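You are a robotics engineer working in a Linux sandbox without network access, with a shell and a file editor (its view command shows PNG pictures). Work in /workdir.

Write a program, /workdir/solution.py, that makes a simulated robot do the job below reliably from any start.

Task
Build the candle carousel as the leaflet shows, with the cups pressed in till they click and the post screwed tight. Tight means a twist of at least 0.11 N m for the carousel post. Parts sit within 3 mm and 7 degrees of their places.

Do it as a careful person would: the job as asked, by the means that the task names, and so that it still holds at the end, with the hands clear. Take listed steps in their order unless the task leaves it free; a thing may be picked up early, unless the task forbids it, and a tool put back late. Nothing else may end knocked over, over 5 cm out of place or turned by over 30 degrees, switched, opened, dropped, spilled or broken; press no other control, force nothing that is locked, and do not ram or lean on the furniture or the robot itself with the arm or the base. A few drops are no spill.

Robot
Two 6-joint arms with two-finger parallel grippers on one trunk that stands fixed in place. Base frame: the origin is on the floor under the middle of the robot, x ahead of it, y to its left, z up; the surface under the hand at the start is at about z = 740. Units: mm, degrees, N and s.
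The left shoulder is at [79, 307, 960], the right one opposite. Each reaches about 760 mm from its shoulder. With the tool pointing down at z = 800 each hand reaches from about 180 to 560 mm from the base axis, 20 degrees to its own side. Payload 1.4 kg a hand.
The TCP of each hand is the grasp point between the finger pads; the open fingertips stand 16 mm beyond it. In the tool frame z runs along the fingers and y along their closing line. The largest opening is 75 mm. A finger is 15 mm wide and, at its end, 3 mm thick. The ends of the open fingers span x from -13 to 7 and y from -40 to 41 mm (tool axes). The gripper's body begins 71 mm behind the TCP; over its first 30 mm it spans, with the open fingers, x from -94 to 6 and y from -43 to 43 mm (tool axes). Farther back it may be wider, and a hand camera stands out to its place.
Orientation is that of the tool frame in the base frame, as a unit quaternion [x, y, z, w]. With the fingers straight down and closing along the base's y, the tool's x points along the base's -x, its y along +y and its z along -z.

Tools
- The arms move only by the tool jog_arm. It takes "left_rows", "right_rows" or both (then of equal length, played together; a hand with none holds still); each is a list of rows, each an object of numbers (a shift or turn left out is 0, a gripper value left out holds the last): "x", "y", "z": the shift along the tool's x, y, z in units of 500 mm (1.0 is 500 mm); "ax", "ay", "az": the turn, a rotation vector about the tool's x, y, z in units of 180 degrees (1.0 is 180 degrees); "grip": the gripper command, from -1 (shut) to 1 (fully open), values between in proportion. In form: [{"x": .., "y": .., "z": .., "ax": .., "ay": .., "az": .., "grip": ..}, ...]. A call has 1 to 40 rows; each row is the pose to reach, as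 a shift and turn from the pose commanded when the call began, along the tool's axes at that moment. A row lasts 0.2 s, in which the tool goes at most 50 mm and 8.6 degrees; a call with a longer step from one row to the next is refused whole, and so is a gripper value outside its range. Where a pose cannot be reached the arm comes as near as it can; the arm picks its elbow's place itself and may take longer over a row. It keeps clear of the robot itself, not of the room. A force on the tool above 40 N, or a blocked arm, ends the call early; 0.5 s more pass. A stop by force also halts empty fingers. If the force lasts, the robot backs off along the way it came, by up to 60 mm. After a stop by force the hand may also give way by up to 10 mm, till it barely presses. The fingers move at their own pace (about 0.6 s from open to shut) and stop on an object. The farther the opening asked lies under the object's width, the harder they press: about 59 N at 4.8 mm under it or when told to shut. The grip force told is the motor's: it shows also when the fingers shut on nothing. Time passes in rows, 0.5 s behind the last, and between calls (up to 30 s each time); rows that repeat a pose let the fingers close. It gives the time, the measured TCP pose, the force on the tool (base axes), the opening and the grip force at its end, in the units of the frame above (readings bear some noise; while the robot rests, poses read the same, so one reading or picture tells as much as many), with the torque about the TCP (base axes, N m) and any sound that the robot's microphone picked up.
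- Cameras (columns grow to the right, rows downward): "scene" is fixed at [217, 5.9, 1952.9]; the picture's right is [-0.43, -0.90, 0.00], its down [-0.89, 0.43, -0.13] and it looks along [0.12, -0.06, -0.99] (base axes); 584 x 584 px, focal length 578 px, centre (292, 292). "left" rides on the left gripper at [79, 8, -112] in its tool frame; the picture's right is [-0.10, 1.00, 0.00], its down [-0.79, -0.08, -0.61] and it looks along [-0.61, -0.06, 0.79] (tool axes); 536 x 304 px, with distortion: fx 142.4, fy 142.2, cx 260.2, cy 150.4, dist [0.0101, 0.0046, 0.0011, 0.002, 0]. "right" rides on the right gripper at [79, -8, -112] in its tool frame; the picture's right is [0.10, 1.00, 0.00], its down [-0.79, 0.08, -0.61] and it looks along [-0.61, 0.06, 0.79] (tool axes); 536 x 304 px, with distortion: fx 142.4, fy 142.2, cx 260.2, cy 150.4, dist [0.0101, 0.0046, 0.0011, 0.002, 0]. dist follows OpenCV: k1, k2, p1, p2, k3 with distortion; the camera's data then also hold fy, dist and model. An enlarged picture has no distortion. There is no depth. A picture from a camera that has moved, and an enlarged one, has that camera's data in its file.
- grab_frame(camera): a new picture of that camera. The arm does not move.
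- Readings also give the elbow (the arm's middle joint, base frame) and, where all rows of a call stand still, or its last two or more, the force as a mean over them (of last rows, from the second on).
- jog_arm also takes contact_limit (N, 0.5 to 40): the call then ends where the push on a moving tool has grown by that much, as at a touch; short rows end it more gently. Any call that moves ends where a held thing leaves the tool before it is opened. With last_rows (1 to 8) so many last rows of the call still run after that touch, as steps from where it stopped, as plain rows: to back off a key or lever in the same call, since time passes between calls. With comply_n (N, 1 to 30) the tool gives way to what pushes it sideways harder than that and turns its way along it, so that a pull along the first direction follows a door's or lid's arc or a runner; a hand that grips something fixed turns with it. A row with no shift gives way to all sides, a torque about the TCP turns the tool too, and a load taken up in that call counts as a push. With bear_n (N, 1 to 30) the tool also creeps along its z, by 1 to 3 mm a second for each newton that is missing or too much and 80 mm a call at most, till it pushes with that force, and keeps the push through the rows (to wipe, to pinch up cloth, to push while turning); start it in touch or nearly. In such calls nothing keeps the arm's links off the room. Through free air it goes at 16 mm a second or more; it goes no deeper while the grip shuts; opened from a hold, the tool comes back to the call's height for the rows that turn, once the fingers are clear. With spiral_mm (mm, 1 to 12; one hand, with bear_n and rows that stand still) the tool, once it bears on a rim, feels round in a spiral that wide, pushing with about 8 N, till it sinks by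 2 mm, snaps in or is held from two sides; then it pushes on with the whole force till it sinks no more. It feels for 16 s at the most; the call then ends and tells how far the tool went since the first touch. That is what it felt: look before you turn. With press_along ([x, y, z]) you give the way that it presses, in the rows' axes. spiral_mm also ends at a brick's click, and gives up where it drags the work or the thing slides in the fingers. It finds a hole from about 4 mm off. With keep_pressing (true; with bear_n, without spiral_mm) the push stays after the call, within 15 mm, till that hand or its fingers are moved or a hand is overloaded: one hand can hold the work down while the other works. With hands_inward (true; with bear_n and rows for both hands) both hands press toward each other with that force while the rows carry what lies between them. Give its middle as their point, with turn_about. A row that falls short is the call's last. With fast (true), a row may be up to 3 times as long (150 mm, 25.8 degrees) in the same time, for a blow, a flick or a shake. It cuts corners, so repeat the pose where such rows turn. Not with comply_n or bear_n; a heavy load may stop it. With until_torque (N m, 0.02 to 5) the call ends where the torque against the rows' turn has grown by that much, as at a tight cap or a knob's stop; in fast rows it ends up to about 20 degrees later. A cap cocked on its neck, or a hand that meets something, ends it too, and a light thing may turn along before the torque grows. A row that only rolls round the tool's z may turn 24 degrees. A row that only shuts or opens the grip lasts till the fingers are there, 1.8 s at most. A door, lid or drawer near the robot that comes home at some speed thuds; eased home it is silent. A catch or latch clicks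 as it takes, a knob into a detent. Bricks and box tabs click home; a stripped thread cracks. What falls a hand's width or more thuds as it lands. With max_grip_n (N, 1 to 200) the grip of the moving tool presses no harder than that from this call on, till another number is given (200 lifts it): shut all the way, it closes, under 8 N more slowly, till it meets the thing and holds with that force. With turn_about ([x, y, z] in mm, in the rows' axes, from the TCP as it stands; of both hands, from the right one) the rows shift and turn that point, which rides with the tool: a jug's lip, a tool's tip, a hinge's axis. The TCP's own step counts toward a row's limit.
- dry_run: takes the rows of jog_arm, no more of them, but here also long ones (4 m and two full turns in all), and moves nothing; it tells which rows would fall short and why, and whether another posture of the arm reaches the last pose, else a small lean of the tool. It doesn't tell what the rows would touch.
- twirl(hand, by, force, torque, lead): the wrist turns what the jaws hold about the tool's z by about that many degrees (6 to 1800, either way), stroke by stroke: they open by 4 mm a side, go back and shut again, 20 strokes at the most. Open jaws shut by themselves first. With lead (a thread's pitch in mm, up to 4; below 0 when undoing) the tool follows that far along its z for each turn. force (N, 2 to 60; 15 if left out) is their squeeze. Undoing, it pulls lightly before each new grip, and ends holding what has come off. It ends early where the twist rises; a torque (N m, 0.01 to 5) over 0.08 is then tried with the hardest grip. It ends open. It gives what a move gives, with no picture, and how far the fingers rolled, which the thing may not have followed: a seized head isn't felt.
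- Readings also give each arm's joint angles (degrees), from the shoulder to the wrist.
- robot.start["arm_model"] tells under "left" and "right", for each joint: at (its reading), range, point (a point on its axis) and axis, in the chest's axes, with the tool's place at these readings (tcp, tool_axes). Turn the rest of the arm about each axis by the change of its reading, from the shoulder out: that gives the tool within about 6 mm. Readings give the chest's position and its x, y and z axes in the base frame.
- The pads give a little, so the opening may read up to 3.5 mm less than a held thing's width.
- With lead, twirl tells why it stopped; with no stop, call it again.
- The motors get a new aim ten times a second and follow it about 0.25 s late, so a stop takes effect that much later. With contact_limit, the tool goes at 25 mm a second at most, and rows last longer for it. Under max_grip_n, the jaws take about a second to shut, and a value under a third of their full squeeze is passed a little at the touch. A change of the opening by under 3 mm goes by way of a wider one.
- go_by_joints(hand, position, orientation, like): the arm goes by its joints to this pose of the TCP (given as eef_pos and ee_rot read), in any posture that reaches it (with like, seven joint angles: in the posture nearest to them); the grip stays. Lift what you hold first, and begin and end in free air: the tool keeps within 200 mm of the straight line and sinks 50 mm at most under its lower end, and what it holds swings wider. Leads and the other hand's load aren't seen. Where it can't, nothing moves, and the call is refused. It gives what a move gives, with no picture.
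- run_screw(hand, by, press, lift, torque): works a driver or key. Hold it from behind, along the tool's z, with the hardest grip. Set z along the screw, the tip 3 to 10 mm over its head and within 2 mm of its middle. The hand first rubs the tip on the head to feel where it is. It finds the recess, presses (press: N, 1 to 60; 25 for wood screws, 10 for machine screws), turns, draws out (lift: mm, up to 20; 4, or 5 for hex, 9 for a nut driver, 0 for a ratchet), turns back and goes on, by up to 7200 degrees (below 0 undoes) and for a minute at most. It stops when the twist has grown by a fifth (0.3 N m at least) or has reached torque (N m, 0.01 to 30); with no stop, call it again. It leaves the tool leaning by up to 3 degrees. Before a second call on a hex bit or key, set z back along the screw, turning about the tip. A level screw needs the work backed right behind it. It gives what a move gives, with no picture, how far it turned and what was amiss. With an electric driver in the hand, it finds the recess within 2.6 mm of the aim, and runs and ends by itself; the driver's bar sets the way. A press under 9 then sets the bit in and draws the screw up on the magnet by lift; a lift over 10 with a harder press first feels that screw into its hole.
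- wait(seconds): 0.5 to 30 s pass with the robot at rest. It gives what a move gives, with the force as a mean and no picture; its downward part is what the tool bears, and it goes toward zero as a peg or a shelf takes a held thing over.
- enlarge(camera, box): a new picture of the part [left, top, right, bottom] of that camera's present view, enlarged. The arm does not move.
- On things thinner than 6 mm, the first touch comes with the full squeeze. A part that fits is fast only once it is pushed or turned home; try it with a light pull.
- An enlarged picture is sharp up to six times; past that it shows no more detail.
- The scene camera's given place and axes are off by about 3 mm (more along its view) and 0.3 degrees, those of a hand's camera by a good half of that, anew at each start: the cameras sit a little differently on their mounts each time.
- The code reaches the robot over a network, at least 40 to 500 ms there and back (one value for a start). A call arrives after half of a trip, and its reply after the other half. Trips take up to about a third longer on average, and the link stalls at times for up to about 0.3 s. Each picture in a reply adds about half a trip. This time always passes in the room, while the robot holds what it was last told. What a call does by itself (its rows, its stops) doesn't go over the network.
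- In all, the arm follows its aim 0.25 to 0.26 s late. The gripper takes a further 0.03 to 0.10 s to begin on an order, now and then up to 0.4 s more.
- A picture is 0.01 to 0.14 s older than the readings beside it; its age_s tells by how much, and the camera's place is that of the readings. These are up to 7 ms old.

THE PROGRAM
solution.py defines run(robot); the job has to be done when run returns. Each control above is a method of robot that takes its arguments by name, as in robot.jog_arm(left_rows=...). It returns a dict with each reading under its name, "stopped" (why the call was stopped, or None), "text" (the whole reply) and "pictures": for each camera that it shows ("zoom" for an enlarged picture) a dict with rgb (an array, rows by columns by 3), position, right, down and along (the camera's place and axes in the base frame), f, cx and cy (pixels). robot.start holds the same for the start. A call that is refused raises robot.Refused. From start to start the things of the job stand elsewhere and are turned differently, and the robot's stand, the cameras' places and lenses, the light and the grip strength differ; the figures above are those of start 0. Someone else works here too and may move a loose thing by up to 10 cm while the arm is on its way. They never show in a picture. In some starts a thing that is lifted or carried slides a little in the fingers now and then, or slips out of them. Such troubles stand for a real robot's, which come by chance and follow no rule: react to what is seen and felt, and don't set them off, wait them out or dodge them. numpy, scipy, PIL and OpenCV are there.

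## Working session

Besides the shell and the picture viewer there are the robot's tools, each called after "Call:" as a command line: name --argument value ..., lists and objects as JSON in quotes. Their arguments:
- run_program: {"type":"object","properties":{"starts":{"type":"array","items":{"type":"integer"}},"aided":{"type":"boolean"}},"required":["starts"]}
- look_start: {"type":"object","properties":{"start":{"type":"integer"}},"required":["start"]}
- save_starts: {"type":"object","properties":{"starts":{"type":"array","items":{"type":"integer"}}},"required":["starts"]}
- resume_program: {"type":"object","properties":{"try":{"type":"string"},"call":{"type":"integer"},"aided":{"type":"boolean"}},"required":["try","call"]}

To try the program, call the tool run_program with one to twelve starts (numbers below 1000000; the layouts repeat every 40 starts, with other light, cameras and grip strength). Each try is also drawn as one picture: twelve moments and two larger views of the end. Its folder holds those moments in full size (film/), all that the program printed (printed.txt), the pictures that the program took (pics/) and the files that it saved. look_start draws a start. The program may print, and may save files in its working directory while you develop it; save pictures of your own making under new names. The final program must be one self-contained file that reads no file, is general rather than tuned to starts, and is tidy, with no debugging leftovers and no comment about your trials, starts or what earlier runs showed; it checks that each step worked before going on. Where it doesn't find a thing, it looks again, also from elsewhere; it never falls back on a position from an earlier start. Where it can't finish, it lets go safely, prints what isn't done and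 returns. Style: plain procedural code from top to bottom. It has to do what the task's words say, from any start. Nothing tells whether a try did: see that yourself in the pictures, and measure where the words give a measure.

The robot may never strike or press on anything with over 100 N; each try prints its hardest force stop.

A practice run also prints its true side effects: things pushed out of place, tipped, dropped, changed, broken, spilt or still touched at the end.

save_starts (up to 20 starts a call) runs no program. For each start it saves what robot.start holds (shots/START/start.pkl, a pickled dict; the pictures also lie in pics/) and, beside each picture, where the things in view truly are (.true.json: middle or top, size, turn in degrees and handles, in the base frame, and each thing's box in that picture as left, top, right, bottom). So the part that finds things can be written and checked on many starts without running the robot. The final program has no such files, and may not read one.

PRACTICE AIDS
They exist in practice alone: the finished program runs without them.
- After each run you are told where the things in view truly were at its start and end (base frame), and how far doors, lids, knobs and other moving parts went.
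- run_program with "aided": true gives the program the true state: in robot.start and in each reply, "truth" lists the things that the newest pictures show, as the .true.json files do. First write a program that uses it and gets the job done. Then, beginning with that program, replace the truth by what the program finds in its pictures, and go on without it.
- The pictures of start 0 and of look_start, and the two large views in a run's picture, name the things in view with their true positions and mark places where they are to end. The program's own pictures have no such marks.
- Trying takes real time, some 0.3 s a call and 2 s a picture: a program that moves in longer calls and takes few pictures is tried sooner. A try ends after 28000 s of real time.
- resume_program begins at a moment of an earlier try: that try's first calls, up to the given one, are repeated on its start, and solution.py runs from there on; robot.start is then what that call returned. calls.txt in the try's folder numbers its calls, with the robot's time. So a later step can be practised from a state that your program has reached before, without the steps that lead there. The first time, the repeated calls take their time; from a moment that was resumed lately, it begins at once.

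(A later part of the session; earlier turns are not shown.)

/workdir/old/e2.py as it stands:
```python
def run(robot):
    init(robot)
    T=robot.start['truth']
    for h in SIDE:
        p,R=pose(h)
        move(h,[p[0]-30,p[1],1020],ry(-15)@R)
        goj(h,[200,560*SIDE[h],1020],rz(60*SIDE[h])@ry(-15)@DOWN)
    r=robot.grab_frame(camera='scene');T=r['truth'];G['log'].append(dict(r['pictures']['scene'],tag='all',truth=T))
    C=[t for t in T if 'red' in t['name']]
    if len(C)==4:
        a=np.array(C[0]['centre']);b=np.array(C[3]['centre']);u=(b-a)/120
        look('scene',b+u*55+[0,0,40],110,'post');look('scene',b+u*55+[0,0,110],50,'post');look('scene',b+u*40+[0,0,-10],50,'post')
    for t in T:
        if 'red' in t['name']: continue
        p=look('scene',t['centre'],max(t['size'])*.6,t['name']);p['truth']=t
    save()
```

```bash
cd /workdir && cat build.sh dev.py ex.py e8.py off.py
```

```text
#!/bin/bash
# build.sh [dev [experiment.py]]
cd /workdir; cat src/[0-9]*.py > solution.py; [ "$1" = dev ] && cat dev.py ${2:+ex.py $2} >> solution.py; python -m py_compile solution.py && wc -l solution.py


# ======== development hooks (not part of the solution)
import pickle as _pk, time as _tm, traceback as _tb, os as _os
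np.set_printoptions(precision=2,suppress=True,linewidth=170)
_L=open('dev.txt','w');_D=dict(n=0,calls=0,truth={},rec=[],t0=_tm.time());_os.makedirs('ov',exist_ok=True)
def log(*a): print(f"[{_D['calls']}]",*a,file=_L,flush=True)
_print=print
def print(*a,**k):
    _print(*a,**k)
    if 'file' not in k: log('PRINT',*a)
class _Robot:
    def __init__(s,r): s.r=r;s.start=r.start;s.Refused=r.Refused;_D['truth0']=r.start.get('truth')
    def __getattr__(s,n):
        def f(**k):
            _D['calls']+=1;r=getattr(s.r,n)(**k)
            if r.get('truth'): _D['truth']=r['truth']
            if r.get('stopped'): log('STOP',n,r['stopped'])
            t=r['text']
            if n!='enlarge':
                ex=[l for l in t.split('\n') if not any(l.startswith(x) for x in('time','left_','right_','chest','left joints','right joints'))]
                if ex: log('TEXT',n,' | '.join(ex)[:400])
            return r
        return f
_develop=develop
def develop(camera,raw):
    p=_develop(camera,raw);p['rgb']=raw['rgb'];p['id']=_D['calls'];p['cam']=camera
    _pk.dump({k:v for k,v in p.items() if k not in('shares','lab','rgb','hidden')}|dict(hidden=cv2.imencode('.png',p['hidden'])[1],things=[(t['kind'],t['pose']) for t in things],tone=state['table tone',camera],truth=_D['truth']),open(f"ov/{p['id']:04d}.pkl",'wb'))
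    return p
def overlay(picture,items,name):
    im=picture['rgb'].copy()
    for model,pose in items:
        index,outline,_=visible_edges(model,pose,picture,())
        for (u,v),o in zip(project(picture,put(pose,model['point'][index])),outline):
            im[int(v),int(u)]=(0,255,0) if o else (255,0,255)
    cv2.putText(im,name,(3,12),0,.4,(255,255,0));cv2.imwrite(f"ov/{name.split()[0]}.png",im[...,::-1])
_recognise=recognise
def recognise(kind,picture,place,*a,**k):
    pose,q=_recognise(kind,picture,place,*a,**k);_D['n']+=1
    log('recognise',kind,'pic',picture['id'],place.round(),'q %.2f'%q,'' if pose is None else (put(pose,[MODELS[kind]['middle']])[0].round(1),Rotation.from_matrix(pose[:3,:3]).as_euler('ZYX',degrees=True).round()),'t%.0f'%(_tm.time()-_D['t0']))
    if pose is not None: overlay(picture,[(MODELS[kind],pose)],f"{picture['id']:04d}_{_D['n']}_{kind.replace(' ','')} {q:.2f}")
    return pose,q
_solve=solve_offsets
def solve_offsets(base):
    _solve(base);log('offsets',state['left']['offsets'],state['left']['root'].round(1),state['right']['offsets'],state['right']['root'].round(1),base['pose'][:2,3],'%.1f'%yaw_of(base['pose']))
_calcam=calibrate_camera
def calibrate_camera(hand):
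    r=_calcam(hand);log('mount',hand,r,state[hand]['told mount'][:3,3],state[hand]['mount'][:3,3]);return r
_NAMES={'base':'carousel base','candle':'small red candle','hub':'rotor hub','vane':'rotor vane','cup':'candle cup','post':'carousel post'}
def dump_things(truth=None):
    for t in things:
        m=middle_of(t);o=''
        c=[x for x in (truth or _D['truth0'] or []) if x['name']==_NAMES.get(t['kind'],t['kind'])]
        if c: x=min(c,key=lambda x:norm(m-x['centre']));o=f"err {m-x['centre']} true yaw {x['yaw']} tilt {x['tilt']}"
        log('THING',t['kind'],m.round(1),Rotation.from_matrix(t['pose'][:3,:3]).as_euler('ZYX',degrees=True).round(),'done' if t['done'] else '',o)
def checkpoint(name): _pk.dump(({k:v for k,v in state.items() if k!='robot'},things,state['robot'].start),open(f"cp{_D['calls']}.pkl",'wb'));log('CHECKPOINT',name)
_survey=survey
def survey():
    r=_survey();dump_things();log('table',state['table'].ravel());checkpoint('survey');return r
_fit=fit
def fit(model,guess,picture,*a,**k):
    pose,q=_fit(model,guess,picture,*a,**k)
    import sys
    who=sys._getframe(1).f_code.co_name
    if who not in('recognise','<genexpr>'):
        _D['n']+=1;kind=[n for n,m in MODELS.items() if m is model];kind=kind[0].replace(' ','') if kind else '?'
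        d=as_step(inv(guess)@pose);log('fit',who,kind,'pic',picture['id'],'q %.2f'%q,'at',pose[:3,3].round(1),Rotation.from_matrix(pose[:3,:3]).as_euler('ZYX',degrees=True).round(1),'d',(pose-guess)[:3,3],'rot %.1f'%norm(d[3:]))
        overlay(picture,[(model,pose)],f"{picture['id']:04d}_{_D['n']}_{kind} {q:.2f}")
    return pose,q
_follow=follow
def follow(hand,path,*a,**k):
    q0=joints_of(hand);s0=state[hand]['slack'].copy();r=_follow(hand,path,*a,**k);path=[q0,*path]
    _D['rec'].append((hand,q0,np.array(path[-1]),s0,state[hand]['slack'].copy(),joints_of(hand),_D['calls'],len(path)));_pk.dump(_D['rec'],open('moves.pkl','wb'))
    if _D.get('moves'): log('MOVE want',path[-1]-q0,'miss',joints_of(hand)-path[-1],'mm',(tool_of(hand)-tool_at(hand,path[-1]))[:3,3])
    return r
def resume(robot,f):
    s,t,start=_pk.load(open(f,'rb'));state.clear();state.update(s,robot=robot,reading=robot.start if 'left_eef_pos' in robot.start else s['reading']);things[:]=t;robot.start=start
    for h in HANDS: state[h].setdefault('push',np.zeros(6));state[h].setdefault('force',None)
    _D['calls']=int(f.split('cp')[-1][:-4])
def rd(hand,tag=''):
    r=state['reading'];log('READ',tag,tool_of(hand)[:3,3],'F',r[hand+'_contact_force'],'T',r[hand+'_torque'],'w',r[hand+'_grip_width'],r[hand+'_grasp_force'])
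_run=run
def run(robot):
    robot=_Robot(robot)
    try: globals().get('experiment',_run)(robot)
    except Exception: log(_tb.format_exc());_print(_tb.format_exc()[-600:])
    log('END real %.0f s cpu %.0f s'%(_tm.time()-_D['t0'],_tm.process_time()))
def direct(part,hands=HANDS):
    kind=part['kind'];best=None
    seats=free_seats(kind)
    for hand in hands:
        c1,t1=rate_grasps(hand,kind,GRASPS[kind],[part['pose']],others(part))
        c2,t2=rate_grasps(hand,kind,GRASPS[kind],[s['pose']@seat for s,seat in seats],others(part))
        log(hand,'pick',c1[0].round(),'place',c2.min(0).round())
        tot=c1+c2;i,j=np.unravel_index(tot.argmin(),tot.shape)
        if best is None or tot[i,j]<best[0]: best=(tot[i,j],hand,inv(part['pose'])@t1[0,j],GRASPS[kind][j][1])
    log('plan',best[0],best[1],tilt_of(part['pose']@best[2]))
    return best[1:]
def best_seat(hand):
    arm=state[hand];part=arm['load'];kind=part['kind'];seats=free_seats(kind)
    c,t=rate_grasps(hand,kind,[(inv(arm['in hand']),arm['width'])],[s['pose']@seat for s,seat in seats],others(part))
    i=c.argmin();log('seat cost',c.ravel())
    return seats[i][0],inv(seats[i][0]['pose'])@t[i,0]@arm['in hand']
def close_look(thing):
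    hand=nearer_hand(middle_of(thing))
    look_at(hand,middle_of(thing),150+MODELS[thing['kind']]['radius'])
    p=snap(hand,corners_of(thing),20)
    pose,q=recognise(thing["kind"],p,middle_of(thing),others(thing));relocate(thing,pose)
    return p
def side_view(hand,point,r,d=200):
    bearing=np.degrees(np.arctan2(*(point-arm_root(hand)[:3,3])[1::-1]))
    sw,ti,off,far=grid(np.arange(-60,61,15),np.arange(20,75,6),(10,17,24),(1,1.2,1.5))
    tools=pointing(bearing+sw,ti);sight=(tools@turn(Y,-off))[:,:3,2]
    tools[:,:3,3]=point-sight*(d*far)[:,None]-put(tools,[state[hand]['mount'][:3,3]])[:,0]
    j=joints_for(hand,tools);u=np.flatnonzero(joint_room(hand,j)>5)
    g=gaps_at(hand,j[u],carried_by(hand),things,joints_of(other_hand(hand)));u=u[np.all(g>[15,25],1)]
    b=u[np.argmin(-sight[u,2]*100+40*far[u]+.2*abs(sw[u]))];travel(hand,j[b]);state['side']=(hand,point,r);log('side view elev',np.degrees(np.arcsin(-sight[b,2])))
    return side()
def side():
    hand,point,r=state['side'];return snap(hand,point+slab((-r,r),(-r,r),(-r/2,r/2)),0)
def experiment(robot):
    resume(robot,'/workdir/runs/025_start8/cp281.pkl')
    base=all_of('base')[0];all_of('post')[0]['pose']=base['pose'].copy()
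    cup=min(all_of('cup'),key=lambda c:norm(c['pose'][:2,3]-[376,140]))
    close_look(cup)
    hand,grasp,width=direct(cup,['left']);arm=state[hand]
    pick(hand,cup,grasp,width);rd(hand,'picked');log('in hand',as_step(grasp@arm['in hand']))
    support,seat=best_seat(hand);goal=support['pose']@seat
    travel(hand,joints_for(hand,shift(z=35)@goal@inv(arm['in hand'])))
    sight_load(hand);line_up(hand,support,seat,30,2);line_up(hand,support,seat,16,.8);goal=support['pose']@seat
    side_view('right',goal[:3,3]+[0,0,8],28,160);checkpoint('over')
    move(hand,goal@inv(arm['in hand']),3.,0.);rd(hand,'down %.1f'%height_over(hand,goal));side()
    for f in (4,8,12,16,20,25,30):
        follow(hand,[],force=f);rd(hand,'f%d h %.1f'%(f,height_over(hand,goal)));side()
        if 'click' in state['reading']['text']: break
    relax(hand);rd(hand,'relaxed %.1f'%height_over(hand,goal));let_go(hand);side();sight(hand,base)
    cup['pose']=base['pose']@seat;sight(hand,cup);checkpoint('cup')
"""offline harness: loads the sources without run()"""
import glob,pickle,json,time,os,sys
for _f in sorted(glob.glob('/workdir/src/[0-9]*.py')): exec(compile(open(_f).read(),_f,'exec'))
np.set_printoptions(precision=2,suppress=True,linewidth=170)
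class Fake:
    def __init__(s,start): s.start=start
def set_joints(hand,q):
    q=q-state[hand]['offsets'];state['reading']=dict(state['reading']);state['reading'][hand+'_joint angles']=np.insert(q,2,0);state['reading'][hand+'_eef_pos']=tool_at(hand,q)[:3,3]
def fake_start(n):
    set_up(Fake(pickle.load(open(f'/workdir/shots/{n}/start.pkl','rb'))))
    for h in HANDS: set_joints(h,joints_for(h, shift(300, 390 * SIDE[h], 1060) @ pointing(20 * SIDE[h], 20)))
def load_checkpoint(f):
    s,t,start=pickle.load(open(f,'rb'));state.clear();state.update(s,robot=Fake(start));things[:]=t
def load_pic(run,i,set_things=True):
    p=pickle.load(open(f'{run}/ov/{i:04d}.pkl','rb'));L=sorted(glob.glob(f'{run}/ov/*.pkl'));k=L.index(f'{run}/ov/{i:04d}.pkl')-len(L);rgb=cv2.imread(sorted(glob.glob(f'{run}/pics/*_zoom.png'),key=lambda f:int(os.path.basename(f).split('_')[0]))[k])[...,::-1].copy()
    state['table tone',p['cam']]=p['tone'];p['rgb']=rgb;p['hidden']=cv2.imdecode(p['hidden'],0);p['shares']=colour_shares(p['cam'],rgb)
    p['lab']=cv2.GaussianBlur(cv2.cvtColor(rgb.astype(np.float32)/255,cv2.COLOR_RGB2Lab),(0,0),0.8)
    if set_things: things.clear();[add_thing(*t) for t in p['things']]
    return p
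from PIL import Image
from mont import mont
def draw(picture,items,k=1,around=()):
    im=cv2.resize(picture['rgb'],None,fx=k,fy=k,interpolation=cv2.INTER_CUBIC)
    for model,pose in items:
        index,outline,_=visible_edges(model,pose,picture,around)
        for (u,v),o in zip(project(picture,put(pose,model['point'][index]))*k,outline): im[int(v),int(u)]=(0,255,0) if o else (255,0,255)
    return Image.fromarray(im)
def euler(T): return Rotation.from_matrix(T[:3,:3]).as_euler('ZYX',degrees=True)
```

```bash
cd /workdir && ls runs | tail -12; ls runs/027_start8; tail -30 runs/027_start8/dev.txt; ls start0/pics
```

```text
017_start8
018_start8
019_start4
019_start8
020_start8
021_start8
022_start8
023_start8
024_start8
025_start8
026_start8
027_start8
calls.txt
cp309.pkl
cp331.pkl
dev.txt
film
film.png
moves.pkl
ov
pics
printed.txt
solution.py
[284] plan 14.984087778409716 left 170.30489445430595
[287] fit measure cup pic 287 q 0.88 at [370.8 135.4 750.7] [-0.1  0.1  0. ] d [ 1.13 -1.08 -1.3 ] rot 0.3
[290] fit measure cup pic 290 q 0.88 at [371.5 136.7 750.7] [-0.3  0.  -0. ] d [0.65 1.22 0.02] rot 0.2
[294] fit sight_load cup pic 294 q 0.87 at [370.4 138.1 782.9] [-0.3  0.9  0.3] d [ 0.71 -0.36  1.57] rot 0.4
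[294] READ picked [367.54 139.64 799.24] F [-1.1, -0.3, -1.8] T [-0.02, -0.01, 0.01] w 19.8 51.1
[294] in hand [ 0.7  -0.35  1.58  0.12  0.42  0.07]
[294] seat cost [18.74   inf 19.21   inf]
[296] fit sight_load cup pic 296 q 0.88 at [488.4  36.  805.4] [30.2  0.5 -0.6] d [-1.33 -0.01  1.09] rot 0.8
[297] fit measure base pic 297 q 0.80 at [445.5  -4.6 760.5] [47.   0.3 -0.1] d [-1.12  1.26  0.07] rot 1.8
[299] fit measure base pic 299 q 0.76 at [446.9  -3.  760.7] [47.3  0.2 -0.1] d [1.43 1.61 0.14] rot 0.4
[300] fit measure base pic 300 q 0.77 at [446.9  -2.9 760.6] [47.3  0.2 -0.2] d [-0.02  0.05 -0.03] rot 0.3
[302] fit measure base pic 302 q 0.75 at [446.6  -3.1 760.5] [47.2  0.3  0. ] d [-0.28 -0.18 -0.19] rot 0.3
[304] fit measure base pic 304 q 0.76 at [445.4  -3.5 760.5] [46.5  0.  -0.2] d [-1.28 -0.41  0.04] rot 0.8
[306] fit measure base pic 306 q 0.73 at [444.7  -5.2 761. ] [46.1 -0.  -0.2] d [-0.71 -1.69  0.55] rot 0.5
[308] side view elev 5.999999999999992
[309] CHECKPOINT over
[310] READ down 9.0 [485.51  39.68 788.58] F [-0.8, -0.3, 2.2] T [0.06, -0.04, 0.08] w 19.8 50.7
[312] TEXT jog_arm heard: snap
[312] READ f4 h 3.5 [484.68  40.77 782.32] F [-0.2, -0.3, 4.0] T [-0.15, 0.07, 0.01] w 19.8 50.4
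[314] READ f8 h 3.8 [483.87  40.23 781.86] F [1.1, 0.0, 8.4] T [-0.14, 0.07, 0.04] w 19.8 51.2
[316] READ f12 h 3.8 [483.43  40.49 780.98] F [0.9, -0.8, 12.9] T [-0.07, 0.08, 0.03] w 19.8 50.4
[318] READ f16 h 3.3 [482.44  40.06 779.76] F [-2.1, 1.2, 14.9] T [-0.28, -0.17, 0.04] w 19.8 51.6
[320] READ f20 h 3.7 [482.81  40.86 779.33] F [-0.3, -0.3, 20.1] T [-0.11, -0.04, 0.02] w 19.8 51.0
[322] READ f25 h 3.1 [481.83  41.09 777.75] F [-0.9, 0.4, 23.8] T [-0.25, -0.18, 0.04] w 19.8 51.5
[324] READ f30 h 0.3 [479.76  42.24 773.96] F [-1.9, 1.3, 28.0] T [-0.24, -0.16, 0.05] w 19.8 51.2
[326] READ relaxed 2.8 [484.45  40.22 782.44] F [-1.3, -0.1, 0.2] T [-0.21, -0.16, 0.04] w 19.8 51.5
[330] fit measure base pic 330 q 0.57 at [445.3  -4.4 761.1] [46.2 -0.1 -0.2] d [0.65 0.83 0.03] rot 0.2
[331] fit measure cup pic 331 q 0.87 at [488.5  40.8 766.4] [31.   0.1  0. ] d [0.27 0.45 2.01] rot 0.2
[331] CHECKPOINT cup
[331] END real 62 s cpu 3 s
000_left.json
000_left.png
000_right.json
000_right.png
000_scene.json
000_scene.png
```

View /workdir/start0/pics/000_scene.png

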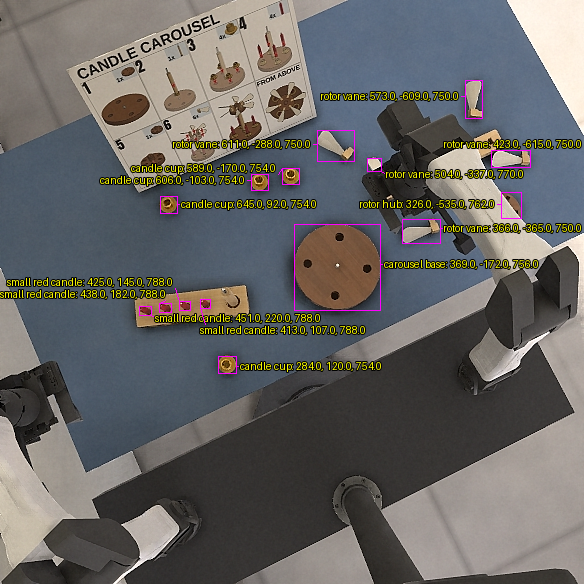

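```bash
cd /workdir && cat e1b.py | head -40; echo ----; cat e2.py | head -30; echo; grep -E "READ|TEXT|CHECK" runs/015_start8/dev.txt | tail -22; grep -E "turned|stroke|STOP" runs/025_start8/dev.txt | head -30
```

```text
def experiment(robot):
    resume(robot,'/workdir/runs/011_start8/cp65.pkl')
    for kind,n,d in (('candle rack',4,230),('post',3,170),('cup',3,130),('vane rack',3,260),('hub',3,150),('vane',3,140)):
        t=all_of(kind)[0];seen=[]
        for k in range(n):
            m=middle_of(t);hand=nearer_hand(m)
            seen.append(look_at(hand,m,d,seen));snap(hand,corners_of(t),12);log('PIC',kind)
    checkpoint('x')
----
def experiment(robot):
    resume(robot,'/workdir/runs/014_start8/cp131.pkl')
    hand='left';arm=state[hand];base=all_of('base')[0];post=arm['load'];_D['moves']=1
    move(hand,shift(z=6)@tool_of(hand))
    p=snap(hand,corners_held(hand));T,q=fit(MODELS['post'],p['tool']@arm['in hand']@shift(z=-3),p,(3,3,5,1,1,1),5);arm['in hand']=inv(p['tool'])@T
    line_up(hand,base,state['seat'],17,0.7)
    side_view('right',base['pose'][:3,3]+[0,0,15],35,230)
    checkpoint('a')
    for k in range(6):
        move(hand,shift(z=-2)@tool_of(hand));rd(hand,k);side()
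    checkpoint('b')

[173] CHECKPOINT a
[174] READ 0 [443.42  -1.18 933.54] F [1.5, -1.0, -0.2] T [-0.01, 0.01, 0.02] w 18.6 50.8
[176] READ 1 [443.72  -1.88 932.75] F [1.4, -1.4, 0.1] T [0.01, 0.03, 0.01] w 18.6 51.1
[178] READ 2 [443.92  -1.58 931.04] F [0.3, -0.9, -0.6] T [-0.01, 0.03, 0.0] w 18.6 50.9
[180] READ 3 [443.71  -1.38 926.84] F [0.8, -0.4, 0.0] T [-0.03, 0.0, -0.03] w 18.6 50.7
[182] READ 4 [444.12  -1.78 926.44] F [1.3, -1.3, 0.2] T [0.02, 0.05, 0.01] w 18.6 50.7
[184] READ 5 [444.12  -1.28 923.74] F [0.2, -1.5, -1.2] T [-0.06, -0.07, 0.0] w 18.6 51.1
[185] CHECKPOINT b
[187] stroke right 25 150.0
[201] READ turned 120 [436.51  -3.63 912.72] F [-3.6, -4.8, 11.0] T [-0.03, 0.07, 0.09] w 18.6 51.1
[204] CHECKPOINT stroke
[211] READ turned 239 [435.41  -3.42 911.27] F [0.1, -2.4, 12.1] T [-0.14, 0.07, 0.05] w 18.6 51.1
[214] CHECKPOINT stroke
[221] READ turned 358 [436.19  -3.79 909.66] F [-1.2, -1.9, 12.3] T [-0.09, 0.02, 0.09] w 18.6 51.1
[224] CHECKPOINT stroke
[231] READ turned 478 [436.18  -4.23 910.4 ] F [-1.3, -0.8, 11.9] T [-0.08, -0.12, 0.06] w 18.6 51.2
[234] CHECKPOINT stroke
[240] READ turned 596 [436.48  -4.16 909.6 ] F [-0.9, -1.7, 11.8] T [-0.1, -0.06, 0.08] w 18.6 51.2
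[243] CHECKPOINT stroke
[250] READ turned 715 [436.18  -4.59 907.9 ] F [-2.3, -1.9, 11.7] T [-0.05, -0.29, 0.08] w 18.6 51.0
[253] CHECKPOINT stroke
[259] READ turned 833 [436.29  -3.8  911.82] F [1.3, 0.9, 12.5] T [0.01, 0.18, 0.09] w 18.6 50.7
[262] CHECKPOINT stroke
[269] READ turned 953 [437.27  -4.22 910.64] F [-1.1, -1.5, 11.9] T [-0.07, 0.15, 0.04] w 18.6 50.9
[272] CHECKPOINT stroke
[278] STOP jog_arm stopped in row 7 (right hand): the torque grew by the amount asked; the commanded pose is now the measured one
[278] READ turned 1066 [441.5   -4.64 911.25] F [5.2, 3.5, 1.8] T [0.03, 0.1, 0.0] w 18.6 51.0
[280] CHECKPOINT stroke
```

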